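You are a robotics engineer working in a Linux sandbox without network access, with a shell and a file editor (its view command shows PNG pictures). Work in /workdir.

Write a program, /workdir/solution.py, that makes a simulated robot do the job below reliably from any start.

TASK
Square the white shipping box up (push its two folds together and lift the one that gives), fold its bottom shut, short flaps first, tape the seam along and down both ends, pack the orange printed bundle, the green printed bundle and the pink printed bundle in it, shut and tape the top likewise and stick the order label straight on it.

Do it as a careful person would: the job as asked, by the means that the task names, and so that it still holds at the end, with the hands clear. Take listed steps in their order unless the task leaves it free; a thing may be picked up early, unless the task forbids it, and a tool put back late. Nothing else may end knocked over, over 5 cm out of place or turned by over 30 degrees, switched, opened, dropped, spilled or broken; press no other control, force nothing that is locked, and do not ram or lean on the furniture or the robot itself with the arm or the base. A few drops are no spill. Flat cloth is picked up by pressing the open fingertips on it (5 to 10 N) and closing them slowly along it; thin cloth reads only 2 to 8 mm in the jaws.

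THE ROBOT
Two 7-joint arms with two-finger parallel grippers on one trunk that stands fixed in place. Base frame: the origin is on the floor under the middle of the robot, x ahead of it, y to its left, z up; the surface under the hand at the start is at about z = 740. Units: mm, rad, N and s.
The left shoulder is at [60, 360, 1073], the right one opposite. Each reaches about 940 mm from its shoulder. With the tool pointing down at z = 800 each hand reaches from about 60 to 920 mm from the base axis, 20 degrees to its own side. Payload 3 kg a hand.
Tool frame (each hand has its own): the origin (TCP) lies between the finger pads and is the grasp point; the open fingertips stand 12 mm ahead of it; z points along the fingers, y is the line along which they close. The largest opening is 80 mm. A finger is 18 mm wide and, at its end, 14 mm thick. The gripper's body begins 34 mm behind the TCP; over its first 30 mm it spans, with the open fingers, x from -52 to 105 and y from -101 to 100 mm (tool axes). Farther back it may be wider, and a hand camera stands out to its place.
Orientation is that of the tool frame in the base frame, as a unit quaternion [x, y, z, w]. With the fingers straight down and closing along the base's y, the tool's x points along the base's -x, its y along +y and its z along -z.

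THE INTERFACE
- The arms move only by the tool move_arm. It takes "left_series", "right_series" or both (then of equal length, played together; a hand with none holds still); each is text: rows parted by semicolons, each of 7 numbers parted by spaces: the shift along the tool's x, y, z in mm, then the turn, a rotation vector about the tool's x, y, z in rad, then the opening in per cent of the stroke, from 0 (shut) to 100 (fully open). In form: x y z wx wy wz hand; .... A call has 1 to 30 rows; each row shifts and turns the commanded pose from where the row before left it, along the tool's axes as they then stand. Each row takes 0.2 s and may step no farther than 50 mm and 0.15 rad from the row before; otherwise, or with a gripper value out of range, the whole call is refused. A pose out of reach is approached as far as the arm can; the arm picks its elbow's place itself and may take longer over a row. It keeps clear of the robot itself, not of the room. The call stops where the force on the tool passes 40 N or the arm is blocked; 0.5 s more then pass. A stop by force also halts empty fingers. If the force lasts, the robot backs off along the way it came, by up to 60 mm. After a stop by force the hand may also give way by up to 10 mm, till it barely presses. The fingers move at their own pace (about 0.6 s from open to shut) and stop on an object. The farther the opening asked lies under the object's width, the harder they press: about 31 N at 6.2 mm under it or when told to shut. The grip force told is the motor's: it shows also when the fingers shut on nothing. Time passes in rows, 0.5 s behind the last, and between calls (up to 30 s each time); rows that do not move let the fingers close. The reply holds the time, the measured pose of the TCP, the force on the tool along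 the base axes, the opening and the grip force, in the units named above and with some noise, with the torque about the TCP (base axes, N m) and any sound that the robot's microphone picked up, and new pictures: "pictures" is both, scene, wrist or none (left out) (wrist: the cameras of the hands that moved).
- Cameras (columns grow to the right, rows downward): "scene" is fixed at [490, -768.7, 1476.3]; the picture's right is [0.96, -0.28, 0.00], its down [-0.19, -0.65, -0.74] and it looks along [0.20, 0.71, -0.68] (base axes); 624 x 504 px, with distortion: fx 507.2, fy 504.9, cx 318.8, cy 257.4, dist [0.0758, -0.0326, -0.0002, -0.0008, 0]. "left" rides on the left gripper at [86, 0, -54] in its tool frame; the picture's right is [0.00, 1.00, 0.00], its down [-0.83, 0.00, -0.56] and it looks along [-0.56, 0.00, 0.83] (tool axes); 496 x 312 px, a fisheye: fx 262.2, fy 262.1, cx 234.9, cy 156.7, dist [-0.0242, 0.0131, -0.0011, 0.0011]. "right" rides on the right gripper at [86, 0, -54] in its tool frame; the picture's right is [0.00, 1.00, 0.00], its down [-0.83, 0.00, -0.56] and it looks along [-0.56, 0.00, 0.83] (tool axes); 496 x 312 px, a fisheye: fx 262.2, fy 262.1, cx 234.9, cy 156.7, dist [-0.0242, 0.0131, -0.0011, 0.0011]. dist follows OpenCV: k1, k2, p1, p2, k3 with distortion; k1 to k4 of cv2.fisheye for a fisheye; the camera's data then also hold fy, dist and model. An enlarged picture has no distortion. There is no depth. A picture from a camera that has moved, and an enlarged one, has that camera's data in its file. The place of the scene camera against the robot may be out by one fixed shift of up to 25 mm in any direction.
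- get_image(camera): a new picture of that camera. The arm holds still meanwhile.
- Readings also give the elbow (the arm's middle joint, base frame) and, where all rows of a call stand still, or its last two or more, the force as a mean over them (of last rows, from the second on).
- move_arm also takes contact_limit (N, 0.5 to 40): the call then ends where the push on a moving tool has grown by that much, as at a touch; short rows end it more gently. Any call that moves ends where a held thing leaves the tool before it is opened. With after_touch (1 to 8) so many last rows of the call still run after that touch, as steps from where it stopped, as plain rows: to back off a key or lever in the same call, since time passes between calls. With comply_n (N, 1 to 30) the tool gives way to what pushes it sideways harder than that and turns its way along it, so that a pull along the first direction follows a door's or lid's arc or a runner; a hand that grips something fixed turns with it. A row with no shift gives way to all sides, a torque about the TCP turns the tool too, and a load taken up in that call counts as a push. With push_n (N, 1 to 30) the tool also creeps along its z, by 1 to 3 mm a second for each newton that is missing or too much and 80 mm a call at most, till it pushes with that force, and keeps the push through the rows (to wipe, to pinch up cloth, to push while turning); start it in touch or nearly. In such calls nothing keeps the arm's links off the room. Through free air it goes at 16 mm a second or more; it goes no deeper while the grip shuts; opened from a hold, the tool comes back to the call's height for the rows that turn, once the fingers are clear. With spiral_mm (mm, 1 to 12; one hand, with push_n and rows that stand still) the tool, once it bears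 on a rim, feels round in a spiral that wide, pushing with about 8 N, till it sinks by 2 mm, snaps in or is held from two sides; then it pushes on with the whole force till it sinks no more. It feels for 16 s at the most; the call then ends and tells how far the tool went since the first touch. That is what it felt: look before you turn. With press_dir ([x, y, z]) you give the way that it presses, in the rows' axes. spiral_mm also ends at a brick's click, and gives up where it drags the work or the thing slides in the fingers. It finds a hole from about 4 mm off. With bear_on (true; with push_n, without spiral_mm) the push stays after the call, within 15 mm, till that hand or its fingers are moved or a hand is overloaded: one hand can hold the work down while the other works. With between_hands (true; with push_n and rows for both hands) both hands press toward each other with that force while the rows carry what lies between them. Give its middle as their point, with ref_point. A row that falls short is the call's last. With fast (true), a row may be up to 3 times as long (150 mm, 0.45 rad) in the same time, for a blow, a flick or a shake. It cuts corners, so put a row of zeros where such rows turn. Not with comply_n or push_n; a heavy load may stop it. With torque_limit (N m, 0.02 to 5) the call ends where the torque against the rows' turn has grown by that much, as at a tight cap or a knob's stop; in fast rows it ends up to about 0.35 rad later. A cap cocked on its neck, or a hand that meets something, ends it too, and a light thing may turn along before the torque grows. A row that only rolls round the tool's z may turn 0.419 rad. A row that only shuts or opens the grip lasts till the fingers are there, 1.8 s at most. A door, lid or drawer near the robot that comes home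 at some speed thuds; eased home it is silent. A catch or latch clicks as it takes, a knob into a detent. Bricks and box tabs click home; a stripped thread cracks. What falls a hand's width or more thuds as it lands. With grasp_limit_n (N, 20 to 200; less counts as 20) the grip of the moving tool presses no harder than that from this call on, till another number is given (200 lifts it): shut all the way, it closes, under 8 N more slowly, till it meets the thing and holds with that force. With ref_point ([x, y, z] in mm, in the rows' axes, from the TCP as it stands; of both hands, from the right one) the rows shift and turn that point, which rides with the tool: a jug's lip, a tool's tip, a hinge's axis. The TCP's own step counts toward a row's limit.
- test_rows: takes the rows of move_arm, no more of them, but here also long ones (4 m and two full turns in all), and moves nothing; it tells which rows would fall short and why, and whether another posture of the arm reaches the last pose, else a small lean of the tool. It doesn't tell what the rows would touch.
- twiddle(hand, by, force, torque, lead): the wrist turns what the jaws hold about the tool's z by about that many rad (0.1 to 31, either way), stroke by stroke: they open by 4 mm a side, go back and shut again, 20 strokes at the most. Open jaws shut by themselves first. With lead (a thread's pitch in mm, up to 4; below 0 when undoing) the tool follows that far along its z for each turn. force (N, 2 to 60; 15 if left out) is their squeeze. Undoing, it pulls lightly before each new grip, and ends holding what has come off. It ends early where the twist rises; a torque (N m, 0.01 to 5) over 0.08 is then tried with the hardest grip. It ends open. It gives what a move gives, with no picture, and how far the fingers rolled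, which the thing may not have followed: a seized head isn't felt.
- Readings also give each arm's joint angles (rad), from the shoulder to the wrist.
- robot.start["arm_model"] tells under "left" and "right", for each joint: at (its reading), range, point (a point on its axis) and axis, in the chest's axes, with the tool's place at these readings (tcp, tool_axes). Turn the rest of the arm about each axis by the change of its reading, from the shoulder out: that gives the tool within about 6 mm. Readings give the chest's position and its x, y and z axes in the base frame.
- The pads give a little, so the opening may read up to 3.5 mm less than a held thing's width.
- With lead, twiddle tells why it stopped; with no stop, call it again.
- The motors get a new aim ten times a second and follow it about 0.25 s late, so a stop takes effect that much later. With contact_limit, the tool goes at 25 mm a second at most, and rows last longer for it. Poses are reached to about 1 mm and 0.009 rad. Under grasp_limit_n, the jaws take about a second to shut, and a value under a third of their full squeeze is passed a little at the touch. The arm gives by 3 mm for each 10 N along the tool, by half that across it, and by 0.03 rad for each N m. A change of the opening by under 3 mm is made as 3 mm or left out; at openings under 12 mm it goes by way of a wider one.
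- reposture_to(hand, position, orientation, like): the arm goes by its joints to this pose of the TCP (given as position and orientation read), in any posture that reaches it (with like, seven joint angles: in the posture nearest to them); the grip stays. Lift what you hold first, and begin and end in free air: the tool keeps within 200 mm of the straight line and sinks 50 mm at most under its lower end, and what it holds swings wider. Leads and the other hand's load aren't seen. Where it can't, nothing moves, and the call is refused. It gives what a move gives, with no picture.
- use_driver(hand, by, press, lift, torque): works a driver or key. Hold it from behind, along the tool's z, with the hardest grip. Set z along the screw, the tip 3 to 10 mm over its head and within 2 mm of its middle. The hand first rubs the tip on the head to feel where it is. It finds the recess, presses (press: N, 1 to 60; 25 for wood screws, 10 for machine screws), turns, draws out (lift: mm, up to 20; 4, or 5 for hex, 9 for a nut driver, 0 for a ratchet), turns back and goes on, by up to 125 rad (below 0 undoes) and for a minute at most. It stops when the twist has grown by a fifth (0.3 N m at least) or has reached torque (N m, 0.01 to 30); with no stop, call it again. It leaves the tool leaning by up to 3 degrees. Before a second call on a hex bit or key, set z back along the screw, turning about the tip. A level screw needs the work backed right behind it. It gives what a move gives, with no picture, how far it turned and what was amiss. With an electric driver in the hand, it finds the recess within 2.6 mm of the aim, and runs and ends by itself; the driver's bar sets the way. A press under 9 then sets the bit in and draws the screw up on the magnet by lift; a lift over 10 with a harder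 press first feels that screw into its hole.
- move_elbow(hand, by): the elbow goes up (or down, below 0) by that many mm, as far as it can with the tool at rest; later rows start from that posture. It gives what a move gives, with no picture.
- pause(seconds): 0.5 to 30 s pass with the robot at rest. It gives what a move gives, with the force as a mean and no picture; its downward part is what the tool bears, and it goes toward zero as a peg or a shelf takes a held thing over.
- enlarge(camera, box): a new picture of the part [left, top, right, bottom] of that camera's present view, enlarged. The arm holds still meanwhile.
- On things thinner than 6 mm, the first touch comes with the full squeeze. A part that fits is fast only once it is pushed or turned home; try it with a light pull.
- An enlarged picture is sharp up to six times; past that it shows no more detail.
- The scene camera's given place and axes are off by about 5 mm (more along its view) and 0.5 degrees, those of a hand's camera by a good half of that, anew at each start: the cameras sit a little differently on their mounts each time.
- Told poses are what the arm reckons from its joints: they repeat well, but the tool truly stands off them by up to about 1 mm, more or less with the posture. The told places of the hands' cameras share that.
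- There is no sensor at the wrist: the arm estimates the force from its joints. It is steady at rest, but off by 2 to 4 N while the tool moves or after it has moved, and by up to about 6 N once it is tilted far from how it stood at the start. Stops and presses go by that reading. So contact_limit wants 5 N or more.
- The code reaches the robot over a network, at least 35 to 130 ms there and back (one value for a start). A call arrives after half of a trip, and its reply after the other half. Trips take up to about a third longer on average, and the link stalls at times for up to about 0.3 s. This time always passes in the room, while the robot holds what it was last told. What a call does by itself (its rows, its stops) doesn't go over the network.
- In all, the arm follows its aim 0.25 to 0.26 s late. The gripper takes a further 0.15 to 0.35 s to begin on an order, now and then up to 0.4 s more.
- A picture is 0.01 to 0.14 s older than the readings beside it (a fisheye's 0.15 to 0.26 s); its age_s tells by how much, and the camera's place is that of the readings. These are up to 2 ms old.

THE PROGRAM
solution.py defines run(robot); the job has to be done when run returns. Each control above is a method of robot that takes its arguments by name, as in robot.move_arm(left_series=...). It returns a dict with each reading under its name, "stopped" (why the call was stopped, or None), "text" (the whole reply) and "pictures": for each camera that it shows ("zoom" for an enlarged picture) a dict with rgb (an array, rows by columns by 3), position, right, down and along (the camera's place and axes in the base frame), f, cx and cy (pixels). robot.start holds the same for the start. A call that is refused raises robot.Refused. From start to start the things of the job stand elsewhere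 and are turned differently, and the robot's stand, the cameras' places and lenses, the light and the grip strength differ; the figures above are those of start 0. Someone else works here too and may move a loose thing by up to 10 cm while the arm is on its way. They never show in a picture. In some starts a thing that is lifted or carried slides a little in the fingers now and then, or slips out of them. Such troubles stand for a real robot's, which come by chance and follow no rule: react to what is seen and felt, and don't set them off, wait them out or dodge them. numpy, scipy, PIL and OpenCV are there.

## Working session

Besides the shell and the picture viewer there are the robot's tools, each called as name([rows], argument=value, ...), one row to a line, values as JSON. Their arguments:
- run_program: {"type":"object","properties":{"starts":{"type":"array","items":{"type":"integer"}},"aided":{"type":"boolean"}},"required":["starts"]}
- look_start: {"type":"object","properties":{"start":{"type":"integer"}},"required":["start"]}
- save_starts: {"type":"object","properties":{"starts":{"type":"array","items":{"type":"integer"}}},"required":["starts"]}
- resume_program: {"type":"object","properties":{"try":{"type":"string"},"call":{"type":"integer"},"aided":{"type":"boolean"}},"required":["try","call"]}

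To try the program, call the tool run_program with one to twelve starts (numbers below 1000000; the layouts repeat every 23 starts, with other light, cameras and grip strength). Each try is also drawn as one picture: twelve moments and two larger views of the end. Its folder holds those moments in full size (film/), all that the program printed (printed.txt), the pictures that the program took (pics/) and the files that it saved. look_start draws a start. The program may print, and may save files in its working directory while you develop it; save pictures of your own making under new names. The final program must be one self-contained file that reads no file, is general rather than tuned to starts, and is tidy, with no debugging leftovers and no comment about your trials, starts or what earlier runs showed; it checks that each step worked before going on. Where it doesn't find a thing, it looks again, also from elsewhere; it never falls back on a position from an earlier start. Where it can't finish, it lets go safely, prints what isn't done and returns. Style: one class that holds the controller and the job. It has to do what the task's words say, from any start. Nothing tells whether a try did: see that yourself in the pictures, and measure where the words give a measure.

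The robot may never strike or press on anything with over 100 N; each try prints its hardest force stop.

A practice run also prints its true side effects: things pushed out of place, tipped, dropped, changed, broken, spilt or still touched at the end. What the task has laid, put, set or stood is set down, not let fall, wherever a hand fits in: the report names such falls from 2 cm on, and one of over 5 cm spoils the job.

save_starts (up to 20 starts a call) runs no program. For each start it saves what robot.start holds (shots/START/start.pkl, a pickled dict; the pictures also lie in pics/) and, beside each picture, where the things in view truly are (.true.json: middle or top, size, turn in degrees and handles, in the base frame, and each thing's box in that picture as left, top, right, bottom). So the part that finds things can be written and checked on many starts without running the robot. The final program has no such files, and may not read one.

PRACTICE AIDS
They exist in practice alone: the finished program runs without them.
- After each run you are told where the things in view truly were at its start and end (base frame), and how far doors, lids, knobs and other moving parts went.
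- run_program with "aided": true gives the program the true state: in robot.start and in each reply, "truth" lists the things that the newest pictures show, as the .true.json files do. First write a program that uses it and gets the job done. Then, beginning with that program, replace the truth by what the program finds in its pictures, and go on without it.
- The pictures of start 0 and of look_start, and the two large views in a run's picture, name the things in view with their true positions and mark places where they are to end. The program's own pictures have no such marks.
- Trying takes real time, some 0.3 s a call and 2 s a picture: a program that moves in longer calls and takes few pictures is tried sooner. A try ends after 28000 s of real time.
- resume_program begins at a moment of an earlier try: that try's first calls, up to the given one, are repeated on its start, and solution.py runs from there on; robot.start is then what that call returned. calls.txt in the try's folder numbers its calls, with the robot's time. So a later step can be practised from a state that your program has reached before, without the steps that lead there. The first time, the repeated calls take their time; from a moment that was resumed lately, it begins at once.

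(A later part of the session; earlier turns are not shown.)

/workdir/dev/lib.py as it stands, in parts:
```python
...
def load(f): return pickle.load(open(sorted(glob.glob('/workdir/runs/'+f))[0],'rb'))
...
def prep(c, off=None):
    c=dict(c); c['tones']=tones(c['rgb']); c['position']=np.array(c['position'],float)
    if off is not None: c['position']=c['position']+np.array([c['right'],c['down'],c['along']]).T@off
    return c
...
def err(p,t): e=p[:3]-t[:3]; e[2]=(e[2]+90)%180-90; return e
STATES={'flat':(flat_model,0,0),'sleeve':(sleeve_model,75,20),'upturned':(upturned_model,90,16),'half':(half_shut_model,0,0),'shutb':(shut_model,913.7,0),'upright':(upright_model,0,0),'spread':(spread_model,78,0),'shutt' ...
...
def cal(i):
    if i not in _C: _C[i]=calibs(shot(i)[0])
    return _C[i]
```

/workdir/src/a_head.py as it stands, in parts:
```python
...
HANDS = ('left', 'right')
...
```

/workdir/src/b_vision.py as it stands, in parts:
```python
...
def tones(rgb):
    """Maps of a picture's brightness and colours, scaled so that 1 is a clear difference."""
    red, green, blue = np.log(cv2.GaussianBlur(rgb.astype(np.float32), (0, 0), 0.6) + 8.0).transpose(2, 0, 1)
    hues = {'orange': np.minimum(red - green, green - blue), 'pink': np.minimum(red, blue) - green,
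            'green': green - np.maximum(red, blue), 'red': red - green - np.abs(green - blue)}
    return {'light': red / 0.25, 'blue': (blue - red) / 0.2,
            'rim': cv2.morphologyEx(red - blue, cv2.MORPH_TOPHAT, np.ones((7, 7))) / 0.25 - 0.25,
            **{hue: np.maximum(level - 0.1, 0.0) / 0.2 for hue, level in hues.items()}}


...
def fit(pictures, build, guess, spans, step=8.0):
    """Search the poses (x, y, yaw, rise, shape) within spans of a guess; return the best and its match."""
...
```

```bash
cd /workdir; cat src/e_job.py
```

```text
    # ------------------------------------------------------------ squaring up

    def outlines(self):
        """Points on the rims of the things that lie about the table."""
        shapes = {'gun': [(along, 0.0, 13.0) for along in range(-55, 70, 15)] + [(133, 28, 58), (235, -33, 25)],
                  'label': [(along, aside, 15.0) for along in (-30, 30, 85) for aside in (-38, 0, 38)]}
        discs = []
        for name, spot in self.things.items():
            centre, u, n = axes(spot)
            shape = shapes.get(name, [(along, 0.0, 24.0) for along in np.linspace(-105, 105, 11)])
            discs += [(centre + along * u + aside * n, radius) for along, aside, radius in shape]
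        return discs

    def clearance(self, spot, half_long, half_wide):
        """How far a rectangle on the table stays from the things around it."""
        centre, u, n = axes(spot)
        places, radii = map(np.array, zip(*self.outlines()))
        beyond = np.abs((places - centre) @ np.column_stack([u, n])) - [half_long, half_wide]
        return np.min(np.linalg.norm(np.maximum(beyond, 0.0), axis=1) + np.minimum(beyond.max(1), 0.0) - radii)

    def place_for_flat(self):
        def merit(spot):
            way = [self.box + (spot - self.box) * part for part in np.linspace(0.1, 1.0, 10)]
            room = min(self.clearance(spot, 215.0, 70.0), 70.0)
            return room + 3 * min(10.0, *(self.clearance(on, 215.0, 126.0) for on in way)) - abs(spot[1] - 20.0) / 10
        return max((np.array([self.table_edge + 65.0, y, -90.0]) for y in np.arange(-120.0, 160.0, 5.0)), key=merit)

    def lay_out(self):
        """Slide the flat box under two fingertips to where both folds are free."""
        self.look_at_flat()
        goal = self.place_for_flat()

        def press(hand, spot, height):
            centre, u, _ = axes(spot, height)
            return resting(centre - SIDE[hand] * 120.0 * u, Z, downward(-SIDE[hand] * u))

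        self.travel(900.0, *(press(hand, self.box, 770.0) for hand in HANDS))
        self.both(press, [(self.box, 770.0)])
        self.both(press, [(self.box, TABLE + 4.0)], step=5.0, settle=2)
        self.both(press, [(goal, TABLE + 4.0)], step=8.0, swing=2.0, settle=1)
        self.both(press, [(goal, 770.0)], step=10.0)
        self.box = goal
        self.look_at_flat()

    def open_flat(self):
        """Push the folds together, lift the one that gives and bend the creases past square."""
        centre, u, n = axes(self.box, TABLE + 3.0)
        hinge = centre - (WIDE - LONG) / 2 * u

        def on_fold(hand, long_up, short_up, squeeze, lean=0.0, slide=0.0, lift=0.0):
            pivot = hinge + slide * u + lift * Z
            short = cos(short_up) * u + sin(short_up) * Z
            folds = {'left': pivot + LONG * (sin(long_up) * Z - cos(long_up) * u), 'right': pivot + WIDE * short}
            inward = SIDE[hand] * unit(folds['right'] - folds['left'])
            spread = long_up + short_up
            point = folds[hand] + (squeeze - 1.2 * CARD * sin(spread / 2)) * inward
            if hand == 'left':
                rotation, above_tip = downward(-u, lean), 1.0
                point = point + np.interp(spread, [60, 100], [0, 8]) * short
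            else:
                rotation, above_tip = downward(u, np.interp(spread, [100, 130], [0, 8])), 4.0
            return point + rotation @ [FINGER_HALF, 0.0, above_tip - TIP], rotation, 0.0

        self.both(on_fold, [(0, 2, -9, 0, 0, 120), (0, 2, -9, 0, 0, 30)])
        self.both(on_fold, [(0, 2, -9)], step=8.0)
        self.both(on_fold, [(0, 2, 10)], step=3.0, settle=1)
        self.both(on_fold, [(0, 6, 10), (0, 12, 9), (0, 20, 6), (4, 22, 6)], step=4.0)
        self.both(on_fold, [(10, 30, 3), (15, 35, 3), (25, 45, 3, 10, 10), (35, 55, 3, 20, 25), (42, 65, 3, 28, 35),
                            (46, 74, 3, 35, 35), (50, 80, 3, 40, 35)], step=8.0, settle=1)
        self.trace('open130')
        self.wait(30)
        self.both(on_fold, [(42, 75, 2, 35, 35), (30, 72, 2, 28, 35), (20, 68, 2, 20, 35), (10, 62, 2, 12, 35),
                            (1, 56, 2, 8, 35)], step=8.0, settle=1)
        self.trace('down')
        self.move(left=shifted(self.aim['left'], -14 * u), right=on_fold('right', 1, 56, -12, 0, 35), step=4.0)
        self.move(left=shifted(self.aim['left'], 200 * Z - 10 * u),
                  right=shifted(self.aim['right'], 30 * u + 150 * Z), step=20.0)
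        self.trace('free')

    @staticmethod
    def clamp(point, outward, axis, roll, tilt):
        """Open fingertips against a wall; at roll 0 the camera is up and the wrist raised by tilt."""
        rotation = turn(axis, roll) @ frame(-cos(tilt) * outward - sin(tilt) * Z, Z)
        return point - rotation @ [FINGER_HALF * np.clip(tilt / 7.0, -1, 1), 0.0, TIP], rotation, 75.0

    def stand_up(self):
        """Take the lying sleeve between both hands and stand it on its top flaps."""
        self.look_at_sleeve()
        centre, u, n = axes(self.box)
        start = centre + 80.0 / np.tan(np.radians(self.box[3])) * u - 80.0 * cos(self.box[3]) * u
        goal = np.array([self.station[0], centre[1], self.box[2]])
        end = axes(goal)[0] + 32.0 * n

        def on_end(hand, part, apart, lift=0.0):
            height = 129.0 * sin(90 * part) + 112.0 * cos(90 * part) + 12.0 * min(1, 8 * part, 8 * (1 - part))
            middle = start + (end - start) * part + (TABLE + 2.0 + height + lift) * Z
            return self.clamp(middle - SIDE[hand] * apart * u, -SIDE[hand] * u, -u, 90 * part - 60, 25.0)

        for hand in HANDS:
            self.rise(1100.0, hand)
            self.repose(hand, on_end(hand, 0, 260.0, 270.0), 'tip')
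        self.both(on_end, [(0, 200.0, 60.0), (0, 180.0)], step=30.0)
        self.trace('near')
        self.both(on_end, [(0, 129.0)], step=4.0, settle=1)
        self.trace('squeezed')
        self.both(on_end, [(part, 129.0) for part in np.linspace(0, 1, 17)], settle=1)
        self.trace('up')
        self.both(on_end, [(1, 165.0)], step=4.0)
        self.both(on_end, [(1, 240.0, 150.0)])
        self.box = np.array([*goal, 80.0])
        self.go_home()

    def on_long_flap(self, hand, spot, corner, height, opening):
        """The waypoint for pinching a long flap of the upturned box from above."""
        centre, u, n = axes(spot, height)
        across = sin(corner) * n + cos(corner) * u
        return centre + SIDE[hand] * ((WIDE / 2 + CARD / 2) * across - 90.0 * u), downward(-SIDE[hand] * u), opening

    def take_long_flaps(self):
        spot, corner = self.box[:3], self.box[3]
        self.travel(1070.0, *(self.on_long_flap(hand, spot, corner, 1020.0, 50.0) for hand in HANDS))
        self.both(self.on_long_flap, [(spot, corner, 1020.0, 50.0)])
        self.both(self.on_long_flap, [(spot, corner, 974.0, 50.0)], step=12.0)
        self.grip(0.0, *HANDS)
        self.trace('pinched')
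        self.both(self.on_long_flap, [(spot, corner, 984.0, 0.0)], step=5.0)

    def leave_long_flaps(self, spot):
        self.both(self.on_long_flap, [(spot, 90.0, 974.0, 0.0)], step=5.0, settle=1)
        self.grip(60.0, *HANDS)
        self.rise(1070.0, step=25.0)
        self.box = np.array([*spot[:3], 90.0])

    def square(self):
        """Shear the standing box by its long flaps until it stays square by itself."""
        self.look_at_upturned()
        for attempt in range(3):
            spot = self.box[:3]
            self.take_long_flaps()
            self.both(self.on_long_flap, [(spot, corner, 984.0, 0.0) for corner in np.linspace(self.box[3], 132, 8)],
                      step=8.0, settle=1)
            self.trace('sheared')
            self.wait(30)
            self.both(self.on_long_flap, [(spot, corner, 984.0, 0.0) for corner in np.linspace(132, 90, 8)], step=8.0, settle=1)
            self.trace('back')
            self.leave_long_flaps(spot)
            self.look_at_upturned()
            if abs(self.box[3] - 90.0) < 3.0:
                return

    # ------------------------------------------------------------ folding

    def fold_short_bottom(self):
        """Press both short flaps far into the upturned box, so that they stay shut."""
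        centre, u, n = axes(self.box, CREASES['bottom'][0])

        def on_flap(hand, inward, up):
            point = centre - SIDE[hand] * (LONG / 2 - inward + 40.0) * u + up * Z
            return point + TIP * Z, downward(-n), 100.0

        self.travel(1070.0, *(on_flap(hand, -26, 50) for hand in HANDS))
        self.both(on_flap, [(-26, 50)])
        self.both(on_flap, [(8, 45), (20, 25), (22, 0), (19, -20), (15, -36)], step=6.0, settle=1)
        self.trace('fold')
        self.wait(30)
        self.both(on_flap, [(22, 0), (20, 60), (10, 150)], step=12.0)
        self.look_at_upturned()

    def carry_to_station(self):
        self.take_long_flaps()
        start = self.box[:3]
        self.both(self.on_long_flap, [(start + (self.station - start) * part, 90.0, 984.0, 0.0)
                                      for part in np.linspace(0, 1, 15)], step=20.0)
        self.leave_long_flaps(self.station)
        self.look_at_upturned()

    def behind_long_flap(self, hand, end, shut, reach, lean, gap=0.0):
        """Shut fingers on a long flap's outside, reach mm from its crease; shut is 0 upright, 90 closed."""
        centre, u, n = axes(self.box, CREASES[end][1])
        out = SIDE[hand] * n
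        rotation = downward(out, lean)
        crease = centre + (WIDE / 2 + CARD / 2) * out + 30.0 * u
        flap, normal = cos(shut) * Z - sin(shut) * out, sin(shut) * Z + cos(shut) * out
        if shut < -lean:
            edge = crease + FLAP * flap + (CARD / 2 + gap) * rotation[:, 0]
            return edge + rotation @ [FINGER_HALF, 0.0, FLAP - reach - TIP], rotation, 0.0
        return resting(crease + reach * flap + (CARD / 2 + gap) * normal, normal, rotation)

    def fold_long_bottom(self):
        def on_flap(hand, *stage):
            return self.behind_long_flap(hand, 'bottom', *stage)

        self.travel(1070.0, *(on_flap(hand, 0, 62, 15, 18) for hand in HANDS))
        self.both(on_flap, [(0, 62, 15, 14)], step=30.0)
        self.both(on_flap, [(shut, np.interp(shut, [45, 90], [62, 48]), 15 + shut / 9, -shut / 45)
                            for shut in range(0, 91, 10)], step=6.0, settle=1)
        self.trace('closed')
        self.wait(30)
        self.take_over_flaps('bottom')

    def on_seam(self, end, along, aside, swivel, lean, gap, opening):
        """The left hand's waypoint for holding the shut flaps; swivel 0 has the wrist aside, 90 at the near end."""
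        centre, u, n = axes(self.box, CREASES[end][1] + CARD / 2 + gap)
        return resting(centre + along * u + aside * n, Z, downward(turn(Z, swivel) @ n, lean), opening)

    def take_over_flaps(self, end):
        """Set the left hand astride the seam's near end, so that it holds both flaps and frees the right."""
        def astride(shut, gap=0.0):
            return self.on_seam(end, -105, 58 * (1 - sin(shut)), 90, 40, 58 * cos(shut) + gap, 60)

        self.move(right=self.behind_long_flap('right', end, 90, 48, 25, -6), step=3.0)
        self.move(left=[self.behind_long_flap('left', end, shut, 50, 25, 3) for shut in (75, 60, 45, 30, 15)]
                  + [self.behind_long_flap('left', end, 10, 110, 25, 20)], step=10.0)
        self.trace('let up')
        self.move(left=[shifted(astride(0, 60), 60 * axes(self.box)[2]), astride(0, 40), astride(10)], step=25.0)
        self.move(left=[astride(shut) for shut in range(20, 81, 10)] + [astride(90, -7)], step=5.0, settle=1)
        self.trace('astride')
        self.move(right=shifted(self.aim['right'], 60 * Z), step=15.0)
        self.trace('held')

    def fold_top(self):
        """Fold the short flaps in; the right hand keeps them down till a long flap lies over them."""
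        self.look_at_upright()
        centre, u, n = axes(self.box, CREASES['top'][0])

        def on_short(hand, inward, up):
            point = centre - SIDE[hand] * (LONG / 2 - inward - FINGER_HALF) * u + up * Z
            for lean in range(0, 26, 2):
                waypoint = resting(point, Z, downward(-u, lean))
                if stretch(hand, waypoint) < REACH:
                    break
            return waypoint

        def on_long(hand, *stage):
            return self.behind_long_flap(hand, 'top', *stage)

        def over_shorts(height):
            return centre - 25.0 * n + (height - centre[2] + TIP) * Z, downward(-n), 0.0

        self.travel(970.0, *(on_short(hand, -32, 130) for hand in HANDS))
        self.both(on_short, [(-32, 50)])
        self.both(on_short, [(4, 45), (18, 25), (22, 0), (22, -19)], step=6.0, settle=1)
        self.trace('shorts')
        self.wait(30)
        self.both(on_short, [(22, 0), (20, 60), (10, 120)], step=12.0)
        self.travel(950.0, left=on_long('left', -79, 66, 25, 20), right=over_shorts(900.0))
        self.move(right=over_shorts(830.0))
        self.move(right=over_shorts(778.0), step=5.0, settle=1, contact_limit=15, may_stop=True)
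        self.trace('clamp')
        raising = [(shut, 66, 25, -1) for shut in range(-79, 1, 10)]
        self.move(left=on_long('left', -79, 66, 25, 15), step=20.0)
        self.move(left=[on_long('left', *stage) for stage in raising]
                  + [on_long('left', shut, 62, 25 + shut / 2, -1) for shut in range(10, 41, 10)], step=6.0, settle=1)
        self.trace('p40')
        self.move(right=[over_shorts(900.0), shifted(over_shorts(960.0), -100.0 * n)], step=15.0)
        self.move(left=[on_long('left', shut, 78 - 0.4 * shut, 57 - 0.3 * shut, -2) for shut in range(50, 91, 10)],
                  step=6.0, settle=1)
        self.trace('p90')
        self.move(right=[shifted(on_long('right', -79, 66, 25, 20), 100.0 * Z), on_long('right', -79, 66, 25, 15)], step=20.0)
        self.move(right=[on_long('right', *stage) for stage in raising]
                  + [on_long('right', shut, np.interp(shut, [40, 90], [62, 48]), 25, -2) for shut in range(10, 91, 10)],
                  step=6.0, settle=1)
        self.trace('q90')
        self.wait(30)
        self.take_over_flaps('top')

    # ------------------------------------------------------------ taping

    def on_gun(self, lift, opening=None):
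        centre, u, _ = axes(self.things['gun'], GUN_HEIGHT + lift)
        return centre + turn(Z, bearing(u)) @ GUN_GRIP, downward(-u, 12.0), opening

    def gun_route(self):
        """The way from the lying gun to where it hangs head down by the box; the jaws stay level."""
        centre, u, n = axes(self.box, 1150.0)
        start, end = self.on_gun(300.0), centre + 147.0 * u - 96.0 * n
        route = [self.on_gun(20.0), start]
        for part, yawed, pitch in (0.3, 0.35, 0), (0.6, 0.7, 0), (0.8, 0.9, 15), (1, 1, 35), (1, 1, 90):
            yaw = (1 - yawed) * self.things['gun'][2] + yawed * (self.box[2] - 90.0)
            route.append((start[0] + (end - start[0]) * part, turn(Z, yaw) @ turn(Y, pitch) @ downward(-X, 12.0)))
        return route

    def fetch_gun(self):
        self.look_at_gun()
        self.travel(900.0, right=self.on_gun(0.0, 70.0))
        self.move(right=self.on_gun(50.0))
        self.move(right=self.on_gun(0.0), step=10.0, settle=1)
        self.trace('at gun', False)
        self.grip(0.0, 'right')
        in_hand = downward(-X, 12.0).T
        self.held = in_hand @ (ROLLER - GUN_GRIP), in_hand
        self.move(right=self.gun_route(), step=15.0, swing=5.0, settle=1)
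        self.true_up('right')

    def return_gun(self):
        self.move(right=self.gun_route()[::-1], step=15.0, swing=5.0)
        self.move(right=self.on_gun(0.0), step=4.0, settle=1, may_stop=True)
        self.grip(70.0, 'right')
        self.held = None
        self.rise(900.0, 'right', step=25.0)

    def with_gun(self, end, along, up, lean=0.0):
        """The waypoint that puts the roller's axis over the seam; lean tips the handle toward the robot."""
        centre, u, n = axes(self.box, CREASES[end][1] + CARD / 2)
        rotation = turn(n, -lean) @ frame(-n, -Z) @ self.held[1].T
        return centre + along * u + up * Z - rotation @ self.held[0], rotation

    def feel_wall(self, end, along, up, lean):
        """Bring the roller toward an end wall until the arm gives; return where along the seam it stands."""
        centre, u, _ = axes(self.box)
        outward = np.sign(along)
        for _ in range(8):
            self.move(right=self.with_gun(end, along, up, lean), step=3.0, settle=2)
            place, rotation = self.pose('right')
            stands = (place + rotation @ self.held[0] - centre) @ u
            if (stands - along) * outward > 2.4:
                return stands
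            along = stands - 3.5 * outward
        raise RuntimeError('the tape gun does not meet the box')

    def start_tape(self, end, push):
        """Stick the tape low on the far end and roll it over the edge; return the roller's height on top."""
        face = HALF_LONG + ROLLER_RADIUS
        lean = next((lean for lean in range(-24, 0, 2)
                     if stretch('right', self.with_gun(end, face + 15, -TAPE_END, lean)) < REACH), 0)
        self.move(right=[self.with_gun(end, face + 15, 30), self.with_gun(end, face + 15, -TAPE_END, lean)], step=15.0, swing=5.0)
        self.move(right=self.with_gun(end, face + 5, -TAPE_END, lean), step=5.0)
        stands = self.feel_wall(end, face, -TAPE_END, lean)
        print('   far wall', stands - face, lean)
        self.box[:2] += (stands - face) * axes(self.box)[1][:2]
        self.move(right=self.with_gun(end, face - push, -TAPE_END, lean), step=3.0, settle=2)
        self.trace('wall')
        self.move(right=[self.with_gun(end, face - push, -18, lean), self.with_gun(end, face - 6, -6, lean)], step=4.0)
        self.trace('wall top ' + self.heard, False)
        self.move(right=[self.with_gun(end, HALF_LONG + np.interp(up, [0, 60], [7, 11]) * cos(up),
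                                       -3 + np.interp(up, [0, 90], [10, 17]) * sin(up), lean * (1 - up / 90))
                         for up in range(15, 91, 15)] + [self.with_gun(end, HALF_LONG - 6, 16)], step=3.0, swing=3.0, settle=2)
        free, height = self.force('right')[2], 16.0
        while self.force('right')[2] - free < 7.0:
            height -= 1.2
            if height < 0.0:
                raise RuntimeError('the roller does not come down on the box')
            self.move(right=self.with_gun(end, HALF_LONG - 6, height), settle=2)
        print('   top', height, self.force('right')[2] - free)
        return height

    def tape(self, end):
        """Run one strip up the far end, along the seam and down the near end, and cut it."""
        self.fetch_gun()
        self.look_at_held_gun(end)
        for push in 11.0, 16.0, 20.0:
            self.heard = ''
            height = self.start_tape(end, push)
            self.move(right=self.with_gun(end, 60, height), step=8.0)
            if 'rip' in self.heard:
                break
            self.move(right=self.with_gun(end, 60, 30), step=8.0)
        else:
            raise RuntimeError('the tape does not stick')
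        self.move(right=self.with_gun(end, 0, height), step=8.0)
        self.trace('middle')
        self.hold_taped_part(end)
        self.move(right=[self.with_gun(end, along, height - lean / 25, lean)
                         for along, lean in ((-40, 10), (-80, 25), (-120, 40), (-HALF_LONG, 45))], step=8.0)
        self.trace('edge')
        self.move(right=[self.with_gun(end, -HALF_LONG - 13 * sin(over), height - 13.5 + 13 * cos(over), 55)
                         for over in range(15, 91, 15)] + [self.with_gun(end, -HALF_LONG - 13.5, height - 20, 55)], step=3.0)
        stands = self.feel_wall(end, -HALF_LONG - 11, height - 20, 55)
        print('   near wall', stands + HALF_LONG + ROLLER_RADIUS)
        low = height - 10 - TAPE_END
        self.move(right=[self.with_gun(end, stands + 5.5, up, 55) for up in (height - 21, low)], step=4.0, settle=1)
        self.trace('down')
        self.heard = ''
        for lean in range(45, 24, -5):
            blade = max(ROLLER_RADIUS, 26 * cos(lean) - 11 * sin(lean))
            self.move(right=self.with_gun(end, stands + 3.5 + ROLLER_RADIUS - blade, low, lean), step=5.0, swing=2.0, settle=1)
            if 'snap' in self.heard:
                break
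        else:
            raise RuntimeError('the tape is not cut')
        print('   cut at', lean)
        self.move(right=self.with_gun(end, stands - 50, low, lean), step=5.0)
        self.leave_box_top()
        self.move(right=[self.with_gun(end, stands - 50, 60, lean), self.with_gun(end, -100, 70, 15)], step=15.0, swing=5.0)
        self.return_gun()

    def hold_taped_part(self, end):
        """Take the left hand out of the gun's way and hold the box behind the roller."""
        _, u, n = axes(self.box)
        beside = self.on_seam(end, 60, 58, 0, 35, 30, 40)
        self.move(left=[shifted(self.aim['left'], 30 * Z - 30 * u), shifted(self.aim['left'], 90 * Z - 70 * u + 200 * n),
                        shifted(beside, 120 * n + 50 * Z), beside])
        self.move(left=self.on_seam(end, 60, 58, 0, 35, -4, 40), step=6.0, settle=1)
        self.trace('rehold')

    def leave_box_top(self):
        self.move(left=[shifted(self.aim['left'], 30 * Z), shifted(self.aim['left'], 100 * Z + 150 * Y - 30 * X)], step=25.0)
        self.go_home('left')

    # ------------------------------------------------------------ packing

    def turn_over(self):
        """Take the box between both hands and roll it onto its taped bottom."""
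        self.look_at_shut('bottom')
        centre, u, n = axes(self.box)

        def on_wall(hand, height, apart, part, back=0.0):
            point = centre + height * Z + SIDE[hand] * apart * n - back * X
            return self.clamp(point, SIDE[hand] * n, n, 180 * (part - 1), 58 * part - 22)

        for hand in HANDS:
            self.rise(1100.0, hand)
            self.repose(hand, on_wall(hand, 1130.0, 200.0, 0, 70.0), 'turn')
        self.both(on_wall, [(970.0, 140.0, 0), (853.0, 100.0, 0)], step=30.0)
        self.both(on_wall, [(853.0, HALF_WIDE - 6, 0)], step=4.0, settle=2)
        self.trace('squeezed')
        self.both(on_wall, [(935.0, HALF_WIDE - 6, 0)], step=10.0)
        self.both(on_wall, [(935.0, HALF_WIDE - 6, part) for part in np.linspace(0, 1, 33)])
        self.both(on_wall, [(808.0, HALF_WIDE - 6, 1)], step=10.0, settle=1)
        self.both(on_wall, [(800.0, HALF_WIDE - 6, 1)], step=3.0, settle=2)
        self.trace('over')
        self.both(on_wall, [(800.0, 100.0, 1)], step=4.0)
        self.both(on_wall, [(950.0, 200.0, 1)])
        self.go_home()

    def spread(self):
        """Bend the long top flaps outward, to give the hand room."""
        self.look_at_upright()
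        centre, u, n = axes(self.box, CREASES['top'][1])

        def on_flap(hand, outward, up, lean=0.0):
            rotation = downward(SIDE[hand] * n, lean)
            return centre + SIDE[hand] * (WIDE / 2 + CARD / 2 + outward) * n + up * Z - TIP * rotation[:, 2], rotation, 0.0

        self.travel(970.0, *(on_flap(hand, -22, 120, 15) for hand in HANDS))
        self.both(on_flap, [(-22, 58, 15)], step=20.0)
        self.both(on_flap, [(-5, 58, 12), (15, 52, 8), (30, 38, 4), (38, 18), (36, 0), (32, -18), (27, -32)],
                  step=6.0, settle=3)
        self.trace('spread')
        self.both(on_flap, [(36, 0), (38, 70), (60, 130)], step=10.0)

    def grasp_for(self, spot):
        """Choose a hand, an end of the bundle and a lean; return them with the grip and the bundle's pose in it."""
        choices = []
        for hand in HANDS:
            for flip in 0.0, 180.0:
                centre, far, across = axes([*spot[:2], spot[2] + flip], TABLE + BUNDLE[2] / 2)
                for pitch, roll, off_centre in (8, 0, 45), (15, 0, 60), (10, 8, 50), (10, -8, 50), (15, 15, 60), (15, -15, 60):
                    level = downward(far, pitch, -far)
                    tip = centre - off_centre * far + (BUNDLE[2] / 2 - 16.0) * Z
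                    rotation = turn(far, roll) @ level
                    grip = tip - TIP * rotation[:, 2], rotation
                    held = level.T @ (centre - tip) + TIP * Z, level.T @ frame(Z, far)
                    joint = last_joint(hand, grip)
                    cost = (pitch + abs(roll) + 10 * (hand == 'right') + 5 * max(0.0, stretch(hand, grip) - REACH)
                            + 5 * max(0.0, joint - 105.0, -200.0 - joint) + stretch(hand, grip) / 100)
                    choices.append((cost, hand, grip, held))
        return min(choices, key=lambda choice: choice[0])[1:]

    def pick_bundle(self, colour):
        self.look_at_bundle(colour)
        hand, grip, held = self.grasp_for(self.things[colour])
        self.travel(960.0, **{hand: (*grip, 70.0)})
        self.move(**{hand: shifted(grip, 25.0 * Z)})
        self.move(**{hand: grip}, step=8.0, settle=1)
        self.grip(0.0, hand)
        self.held = held
        self.trace('gripped')
        self.move(**{hand: shifted(grip, 30.0 * Z)}, step=8.0)
        self.rise(990.0, hand, step=20.0)
        return hand

    def with_bundle(self, aside, height, roll):
        """The waypoint that has the held bundle's middle over the box, its far end a little down."""
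        centre, u, n = axes(self.box, height)
        rotation = turn(u, roll) @ turn(n, 9.0) @ frame(Z, u) @ self.held[1].T
        return centre + aside * n - rotation @ self.held[0], rotation

    def pack(self, colour):
        """Lay a bundle in the box; the second one also nudges the first against the wall."""
        enter, leave, roll = {'orange': (40, 40, 8), 'green': (-8, 8, 0), 'pink': (-40, -40, -8)}[colour]
        hand = self.pick_bundle(colour)
        self.travel(990.0, **{hand: self.with_bundle(enter, 960.0, roll)}, step=20.0, swing=5.0, settle=1)
        self.look_at_held_bundle(hand, colour)
        self.move(**{hand: [self.with_bundle(enter, 950.0, roll), self.with_bundle(enter, 815.0, roll)]}, step=12.0)
        self.move(**{hand: self.with_bundle(enter, 775.0, roll)}, step=4.0, contact_limit=5, may_stop=True)
        if leave != enter:
            self.move(**{hand: [shifted(self.aim[hand], 3.0 * Z + aside * axes(self.box)[2]) for aside in (0, leave - enter)]},
                      step=3.0, settle=1)
        self.trace('low')
        self.grip(60.0, hand)
        self.held = None
        self.rise(990.0, hand, step=20.0)
        self.trace('out')
        self.look_into_box(hand)

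    # ------------------------------------------------------------ labelling

    @staticmethod
    def with_label(point, forward, pitch, opening):
        """Fingers pointing forward and down by pitch, closing from above and below."""
        return point, frame(cos(pitch) * forward - sin(pitch) * Z, np.cross(Z, forward)), opening

    def peel_label(self):
        self.look_at_feeder()
        centre, forward, _ = axes(self.things['label'], LABEL_HEIGHT)
        bar = centre - 36.0 * forward

        def at_bar(back, up, pitch, opening):
            return self.with_label(bar + up * Z - back * (cos(32) * forward - sin(32) * Z), forward, pitch, opening)

        self.travel(950.0, right=at_bar(130, 80, 90, 50.0))
        self.move(right=[at_bar(98, 22, 32, 50.0), at_bar(48, 2, 32, 50.0)], step=25.0, swing=5.0)
        self.move(right=at_bar(18, 2, 32, 50.0), step=4.0, settle=1)
        self.grip(0.0, 'right')
        self.move(right=at_bar(22, 20, 32, 0.0), step=3.0)
        self.move(right=at_bar(18, 122, 32, 0.0), step=5.0)
        self.move(right=at_bar(70, 190, 45, 0.0), step=15.0, swing=5.0)
        self.trace('peeled')

    def stick_label(self):
        """Lay the label along one flap from its far edge, let go, and rub it down."""
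        self.look_at_shut('top')
        self.go_home('left')
        self.peel_label()
        centre, u, n = axes(self.box, CREASES['top'][1] + CARD / 2)
        centre = centre - 38.0 * n

        def over_box(along, up, pitch, opening=0.0):
            return self.with_label(centre + along * u + up * Z, u, pitch, opening)

        self.move(right=[over_box(-15, 180, 45), over_box(-7, 120, 45)], step=15.0, swing=4.0, settle=3)
        self.look_at_held_label()
        self.move(right=over_box(-7, 86, 45), step=3.0, settle=2)
        self.move(right=[over_box(57 - 105.5 * cos(angle), 105.5 * sin(angle), pitch)
                         for angle, pitch in ((45, 46), (35, 50), (25, 56), (18, 62))], step=4.0, settle=2)
        self.trace('laid')
        self.grip(25.0, 'right')
        self.move(right=[over_box(-60, 33, 70, 25.0), over_box(-80, 38, 80, 25.0)], step=3.0)
        self.move(right=over_box(-90, 100, 90, 0.0), step=8.0)
        self.trace('let go')
        pats = [resting(centre + along * u + up * Z, Z, downward(n), 0.0)
                for along in range(42, -43, -28) for up in (12, -3, -3, 12)]
        self.move(right=[shifted(pats[0], 40.0 * Z), pats[0]], step=20.0)
        self.move(right=pats[1:], step=8.0)
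        self.trace('rubbed')
        self.go_home()
        self.look_at_label()
        self.go_home()
```

```bash
cd /workdir; cat dev/lib.py dev/t9.py dev/t10.py dev/pk.py dev/mont.py; ls runs | tail -20; ls runs/061_start2 runs/060*
```

```text
import glob, pickle, json, time, sys
src=''.join(open(f).read() for f in sorted(glob.glob('/workdir/src/[a-x]_*.py')))
exec(compile(src,'src','exec'))
np.set_printoptions(precision=2, suppress=True, linewidth=200)
def shot(i):
    s=pickle.load(open(f'/workdir/shots/{i}/start.pkl','rb')); T={}
    for cam in ('scene','left','right'):
        j=json.load(open(f'/workdir/shots/{i}/pics/000_{cam}.true.json'))
        for t in (j if isinstance(j,list) else j['things']): T[t['name']]=t
    return s,T
def ortho(c, spot, z, hu, hn, k=2., tone=None):
    o,u,n=axes(spot,z)
    a=np.arange(-hu,hu,1/k); b=np.arange(hn,-hn,-1/k)
    P=o+a[None,:,None]*u+b[:,None,None]*n
    x,y=project(c,P)
    return cv2.remap(c['rgb'] if tone is None else c['tones'][tone],x.astype(np.float32),y.astype(np.float32),cv2.INTER_CUBIC)
def load(f): return pickle.load(open(sorted(glob.glob('/workdir/runs/'+f))[0],'rb'))
def ticks(im,k=2.):
    im=np.ascontiguousarray(im[:,:,::-1]); h,w=im.shape[:2]
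    for a in range(-300,301,10):
        L=12 if a%50==0 else 5
        cv2.line(im,(int(w/2+a*k),0),(int(w/2+a*k),L),(0,255,255),1); cv2.line(im,(0,int(h/2+a*k)),(L,int(h/2+a*k)),(0,255,255),1)
    cv2.drawMarker(im,(w//2,h//2),(0,255,255),cv2.MARKER_CROSS,8)
    return im
def mont(ims,k,out='/workdir/pics/m.png'):
    H=max(i.shape[0] for i in ims); W=max(i.shape[1] for i in ims)
    ims=[np.pad(i,((0,H-i.shape[0]+2),(0,W-i.shape[1]+2),(0,0))) for i in ims]; ims+=[np.zeros_like(ims[0])]*(-len(ims)%k)
    cv2.imwrite(out,np.vstack([np.hstack(ims[i:i+k]) for i in range(0,len(ims),k)]))
def prep(c, off=None):
    c=dict(c); c['tones']=tones(c['rgb']); c['position']=np.array(c['position'],float)
    if off is not None: c['position']=c['position']+np.array([c['right'],c['down'],c['along']]).T@off
    return c
def calib(c, p, R, w):
    c=prep(c); yaw=bearing(-R[:,0])
    pose,q=fit([c],lambda _:pads_model(w),[p[0],p[1],yaw,p[2],0],[10,10,0,10,0],2.0)
    d=p-pose[[0,1,3]]
    return np.array([c['right'],c['down'],c['along']])@d,q
def calibs(s):
    return {h:calib(s['pictures'][h],np.array(s[h+'_position']),Rotation.from_quat(s[h+'_orientation']).as_matrix(),s[h+'_width']) for h in HANDS}
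def draw(c,model,pose,k=1):
    im=cv2.resize(np.ascontiguousarray(c['rgb'][:,:,::-1]),None,fx=k,fy=k,interpolation=cv2.INTER_CUBIC)
    for _,P,_ in model:
        x,y=project(c,P@turn(Z,pose[2]).T+[pose[0],pose[1],pose[3]])
        for a,b in zip(x,y): cv2.circle(im,(int((a+.5)*k),int((b+.5)*k)),1,(0,255,255),-1)
    return im
def truths(T):
    o={}
    for c in COLOURS:
        t=T.get(c+' printed bundle')
        if t: o[c]=np.array([*t['centre'][:2],t['yaw']])
    t=T.get('red tape gun')
    if t: o['gun']=np.array([*t['handles'][0][:2],t['yaw']])
    t=T.get('order label')
    if t: o['label']=np.array([*t['centre'][:2],t['yaw']+90])
    t=T.get('white shipping box inside')
    if t: c, u, n = axes([*t['top'][:2], t['yaw']]); o['flat']=np.array([*(c + 80 * u + 40 * n)[:2], t['yaw']])
    return o
def builder(k): return {'gun':gun_model,'label':label_model,'flat':flat_model}.get(k, lambda _:bundle_model(k,768.))
def err(p,t): e=p[:3]-t[:3]; e[2]=(e[2]+90)%180-90; return e
STATES={'flat':(flat_model,0,0),'sleeve':(sleeve_model,75,20),'upturned':(upturned_model,90,16),'half':(half_shut_model,0,0),'shutb':(shut_model,913.7,0),'upright':(upright_model,0,0),'spread':(spread_model,78,0),'shutt':(shut_model,834.5,0)}
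_C={}
def cal(i):
    if i not in _C: _C[i]=calibs(shot(i)[0])
    return _C[i]
from lib import *
for r,i in (('050_start0',0),('061_start1',1),('061_start2',2),('061_start3',3),('061_start5',5)):
    s,T=shot(i); d=load(r+'/v01*'); P=[prep(d['pictures'][h],cal(i)[h][0]) for h in HANDS]; tt=truths(T); o=[]; t0=time.time()
    for k,g,sp,st in [('flat',[720,0,-90],[130,220,28],12),('gun',[700,-340,0],[160,220,35],8),('label',[800,-520,0],[220,220,40],8)]+[(c,[770,230,0],[230,470,90],9) for c in COLOURS]:
        p,q=fit(P,builder(k),[*g,0,0],[*sp,0,0],st); o.append('%s %s %.2f'%(k,err(p,tt[k]).round(0) if k in tt else p[:3],q))
    print(i,*o,'%.0fs'%(time.time()-t0))
L=[('050_start0',0,'v02*',[703,-10,-90]),('050_start0',0,'v07*',[608,-7.1,-90]),('061_start2',2,'v*sleeve*',[610,-15.4,-90]),('061_start3',3,'v*sleeve*',[606,-64.7,-90]),('061_start2',2,'v05*',[652,-15.4,-90]),('061_start2',2,'v07*',[653,-14.6,-90]),('061_start2',2,'v08*',[654.9,-54,-20]),
 ('061_start2',2,'v*shut*',[656.6,-53.8,-19]),('061_start2',2,'v*upright*',[658.6,-54.8,-19]),('060_start0',0,'v37*',[661.3,-45.7,-21]),('060_start0',0,'v53*',[663.3,-45.7,-21])]
for r,i,f,t in L:
    d=load(r+'/'+f); P=[prep(d['pictures'][h],cal(i)[h][0]) for h in HANDS]; o=[]; t0=time.time(); R={}
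    for k,(b,s0,ds) in STATES.items():
        R[k]=fit(P,b,[t[0]+23,t[1]-31,t[2]+4,0,s0],[110,110,16,0,ds],10)
    k=max(R,key=lambda k:R[k][1]); print(r,f,k,err(R[k][0],np.array(t)),R[k][0][4],*['%s %.2f'%(k,R[k][1]) for k in R],'%.0fs'%(time.time()-t0))
from lib import *
ims=[]
for r,i,f,t,M in [('061_start2',2,'v05*',[652,-15.4,-90,0],upturned_model(90)),('061_start2',2,'v*upright*',[658.6,-54.8,-19,0],upright_model(0)),('050_start0',0,'v11*',None,None)]:
    d=load(r+'/'+f)
    for h in HANDS[:2 if t else 0]:
        c=prep(d['pictures'][h],cal(i)[h][0])
        a=draw(c,M,t,2)[100:620,230:780]; b=cv2.resize(np.clip(c['tones']['rim']*128+64,0,255).astype(np.uint8),None,fx=2,fy=2)[100:620,230:780]
        ims+=[a,cv2.cvtColor(b,cv2.COLOR_GRAY2BGR)]
mont(ims,4)
import sys, pickle, cv2, numpy as np, glob
# usage: pk.py out cols pkl...
ims=[]
for f in sys.argv[3:]:
    f,*hs=f.split(':')
    for g in sorted(glob.glob(f)):
        d=pickle.load(open(g,'rb'))
        for h,c in d['pictures'].items():
            if hs and h not in hs: continue
            im=np.ascontiguousarray(c['rgb'][:,:,::-1]); cv2.putText(im,g.split('/')[-2][:3]+' '+g.split('/')[-1][:-4]+' '+h,(3,13),0,0.45,(0,255,255),1); ims.append(im)
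k=int(sys.argv[2]); ims+=[np.zeros_like(ims[0])]*(-len(ims)%k)
cv2.imwrite(sys.argv[1],np.vstack([np.hstack(ims[i:i+k]) for i in range(0,len(ims),k)]))
import sys, cv2, numpy as np
# usage: mont.py out cols height files...
out, cols, H = sys.argv[1], int(sys.argv[2]), int(sys.argv[3])
ims = []
for f in sys.argv[4:]:
    flip = f.endswith('@'); f = f.rstrip('@')
    im = cv2.imread(f)
    if flip: im = im[::-1, ::-1].copy()
    im = cv2.resize(im, (int(im.shape[1] * H / im.shape[0]), H), interpolation=cv2.INTER_AREA if H < im.shape[0] else cv2.INTER_CUBIC)
    cv2.putText(im, f.split('/')[-1][:-4], (3, 13), 0, 0.45, (0, 255, 255), 1)
    ims.append(im)
rows = [np.hstack(ims[i:i + cols]) for i in range(0, len(ims), cols)]
W = max(r.shape[1] for r in rows)
cv2.imwrite(out, np.vstack([np.pad(r, ((0, 0), (0, W - r.shape[1]), (0, 0))) for r in rows]))
045_start0
046_start0
047_start0
048_start0
049_start0
050_start0
051_start0
052_start0
053_start0
054_start0
055_start0
056_start0
057_start0
058_start0
059_start0
060_start0
061_start1
061_start2
061_start3
061_start5
runs/060_start0:
at_label.pkl
at_tape2.pkl
at_top.pkl
calls.txt
film
film.png
pics
printed.txt
s38_shorts.png
s39_clamp.png
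s40_p40.png
s41_p90.png
s42_q90.png
s43_let up.png
s44_astride.png
s45_held.png
s48_wall.png
s49_middle.png
s50_rehold.png
s51_edge.png
s52_down.png
s55_peeled.png
s57_laid.png
s58_let go.png
s59_rubbed.png
s60_failed.png
solution.py
v37_upright.pkl
v46_gun.pkl
v47_heldgun.pkl
v53_shut_top.pkl
v54_feeder.pkl
v56_heldlabel.pkl

runs/061_start2:
at_carry.pkl
at_flip.pkl
at_green.pkl
at_lay.pkl
at_long.pkl
at_open.pkl
at_orange.pkl
at_pink.pkl
at_short.pkl
at_splay.pkl
at_square.pkl
at_survey.pkl
at_tape1.pkl
at_tip.pkl
at_top.pkl
calls.txt
film
film.png
pics
printed.txt
s22_failed.png
solution.py
v01_survey.pkl
v02_flat.pkl
v03_flat.pkl
v04_sleeve.pkl
v05_upturned.pkl
v06_upturned.pkl
v07_upturned.pkl
v08_upturned.pkl
v09_gun.pkl
v10_heldgun.pkl
v11_shut_bottom.pkl
v12_upright.pkl
v13_bundle_orange.pkl
v14_held_orange.pkl
v15_inbox.pkl
v16_bundle_green.pkl
v17_held_green.pkl
v18_inbox.pkl
v19_bundle_pink.pkl
v20_held_pink.pkl
v21_inbox.pkl
```

```bash
cd /workdir/dev; sed -i "s|np.ones((7, 7))) / 0.25 - 0.25|np.ones((7, 7))) / 0.09 - 0.45|" ../src/b_vision.py; cat > t11.py <<'E'
from lib import *
L=[('061_start2',2,'v*sleeve*',[610,-15.4,-90]),('061_start2',2,'v05*',[652,-15.4,-90]),('061_start2',2,'v07*',[653,-14.6,-90]),('061_start2',2,'v08*',[654.9,-54,-20]),
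 ('061_start2',2,'v*shut*',[656.6,-53.8,-19]),('061_start2',2,'v*upright*',[658.6,-54.8,-19]),('060_start0',0,'v37*',[661.3,-45.7,-21])]
for r,i,f,t in L:
    d=load(r+'/'+f); P=[prep(d['pictures'][h],cal(i)[h][0]) for h in HANDS]; o=[]; t0=time.time(); R={}
    for k,(b,s0,ds) in STATES.items():
        if k in ('upturned','half','upright'): R[k]=fit(P,b,[t[0]+23,t[1]-31,t[2]+4,0,s0],[110,110,16,0,ds],10)
    k=max(R,key=lambda k:R[k][1]); print(r,f,k,err(R[k][0],np.array(t)),R[k][0][4],*['%s %.2f'%(k,R[k][1]) for k in R],'%.0fs'%(time.time()-t0))
E
python3 t11.py; python3 pk.py ../pics/m.png 4 '../runs/061_start2/v0[4578]*' '../runs/061_start2/v1[12]*' '../runs/061_start3/v*sleeve*' '../runs/060_start0/v53*'
```

```text
061_start2 v*sleeve* half [-10.    75.25   1.97] 0.0 upturned 0.11 half 0.19 upright 0.12 1s
061_start2 v05* upturned [-0.75  0.25  0.24] 89.375 upturned 0.64 half 0.50 upright 0.23 1s
061_start2 v07* half [-1.5   0.25 -0.18] 0.0 upturned 0.43 half 0.91 upright 0.18 1s
061_start2 v08* half [-2.75 -0.25  0.06] 0.0 upturned 0.41 half 0.85 upright 0.22 1s
061_start2 v*shut* half [ 8.   21.5   5.19] 0.0 upturned 0.12 half 0.19 upright 0.16 1s
061_start2 v*upright* upright [-1.5   1.   -0.22] 0.0 upturned 0.21 half 0.14 upright 0.70 0s
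060_start0 v37* upright [ 0.5  -1.    0.35] 0.0 upturned 0.17 half 0.23 upright 0.42 0s
```

View /workdir/pics/m.png

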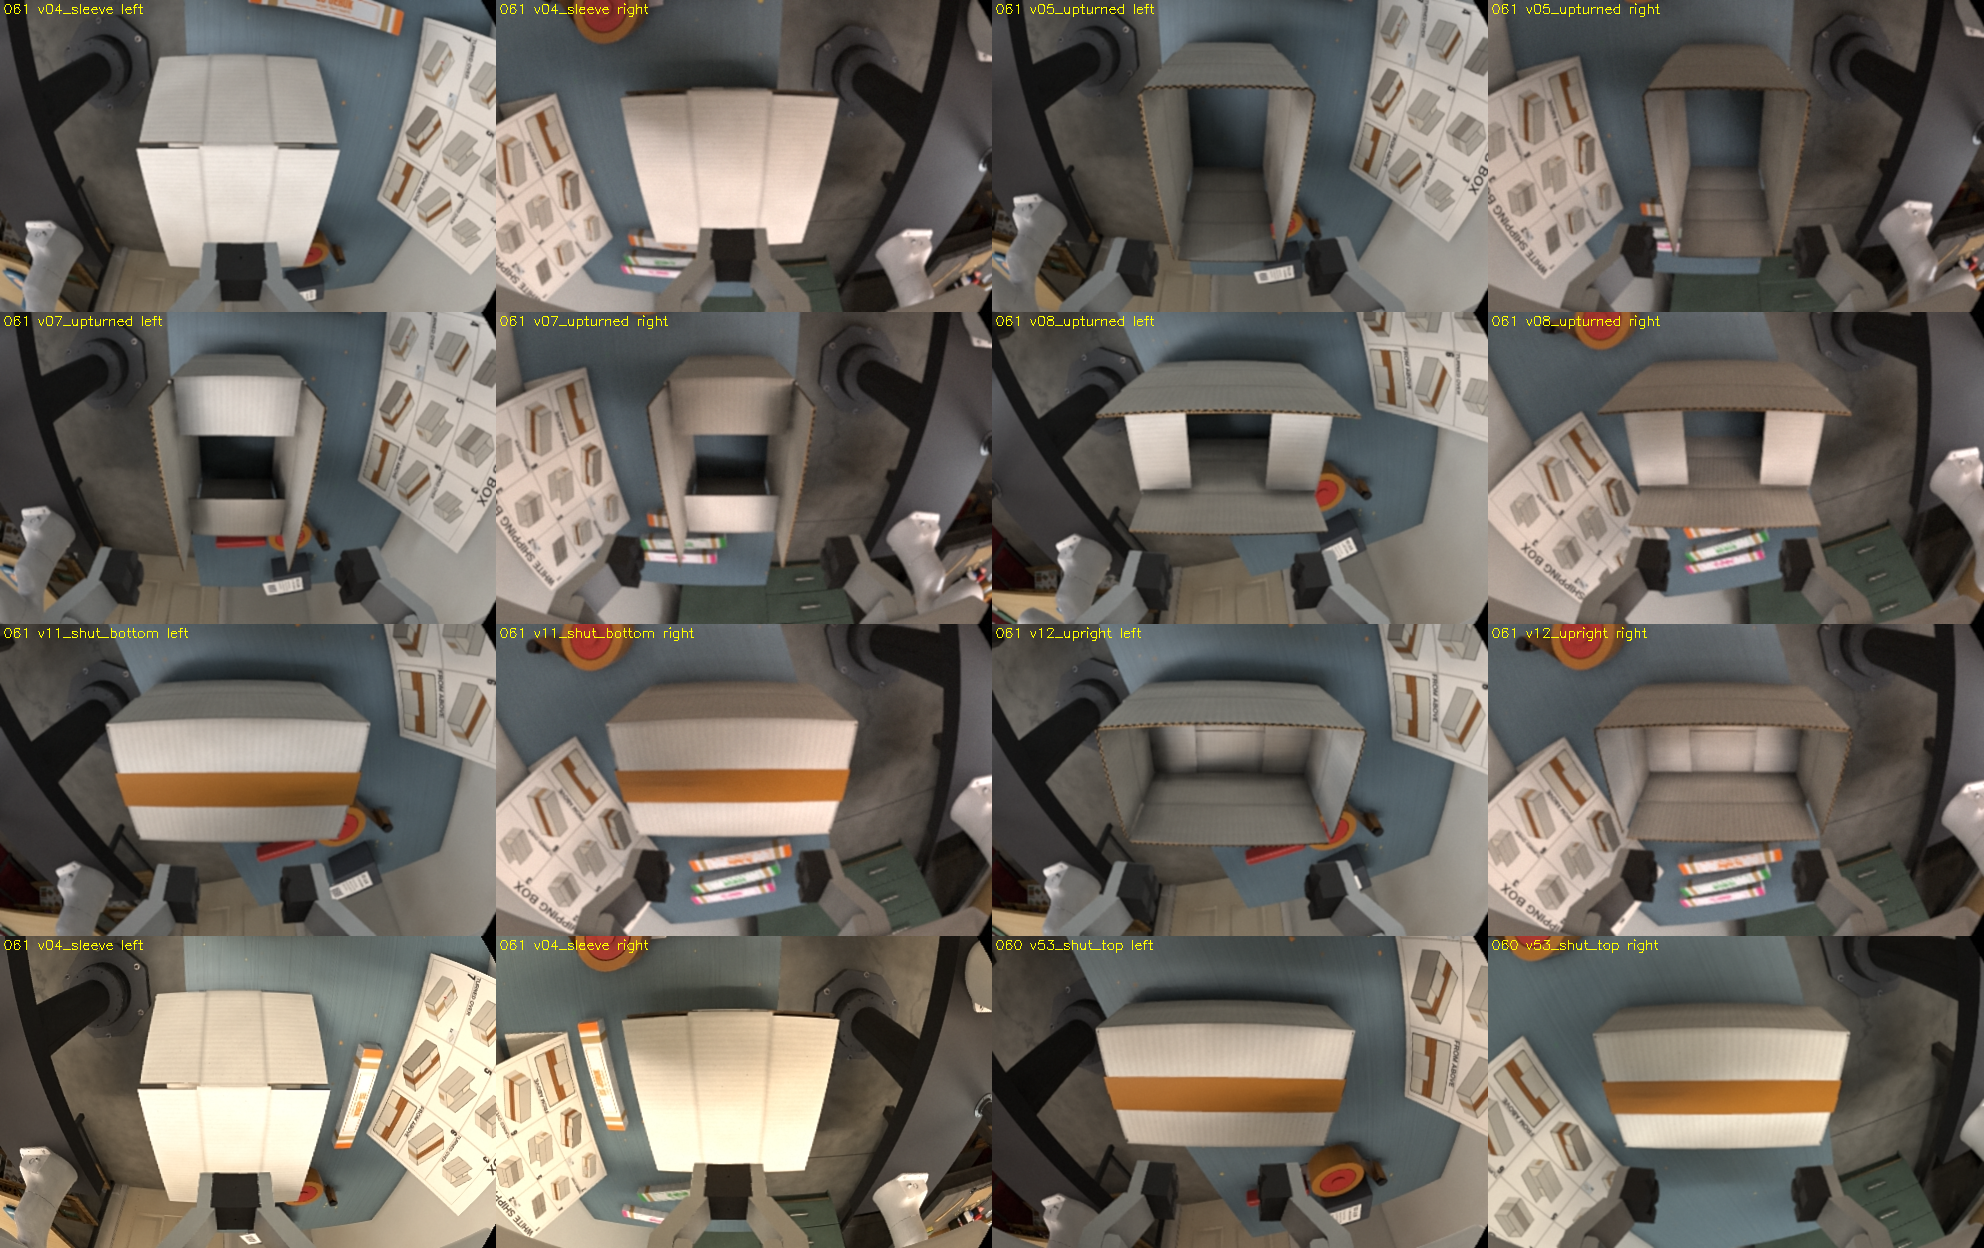

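```bash
cd /workdir/dev; python3 pk.py ../pics/m.png 4 '../runs/061_start2/v09*' '../runs/061_start2/v10*' '../runs/060_start0/v47*' '../runs/061_start2/v13*' '../runs/061_start2/v14*' '../runs/061_start2/v20*' '../runs/061_start2/v21*' '../runs/060_start0/v56*' '../runs/060_start0/v54*'; grep -n "in hand" ../runs/061_start2/printed.txt ../runs/060_start0/printed.txt
```

```text
../runs/061_start2/printed.txt:35:   gun in hand [-0.3  0.1  0.4] [92.7 17.9  0.3]
../runs/061_start2/printed.txt:56:   in hand [46.5 -1.1 16.6] [44.8  0.  16.3] 12
../runs/061_start2/printed.txt:63:   in hand [45.8 -0.8 17.7] [44.8 -0.  16.3] 11
../runs/061_start2/printed.txt:70:   in hand [46.5 -1.1 16.9] [44.8  0.  16.3] 13
../runs/060_start0/printed.txt:27:   gun in hand [ 0.5 -0.   3.2] [93.4 17.5  1.9]
```

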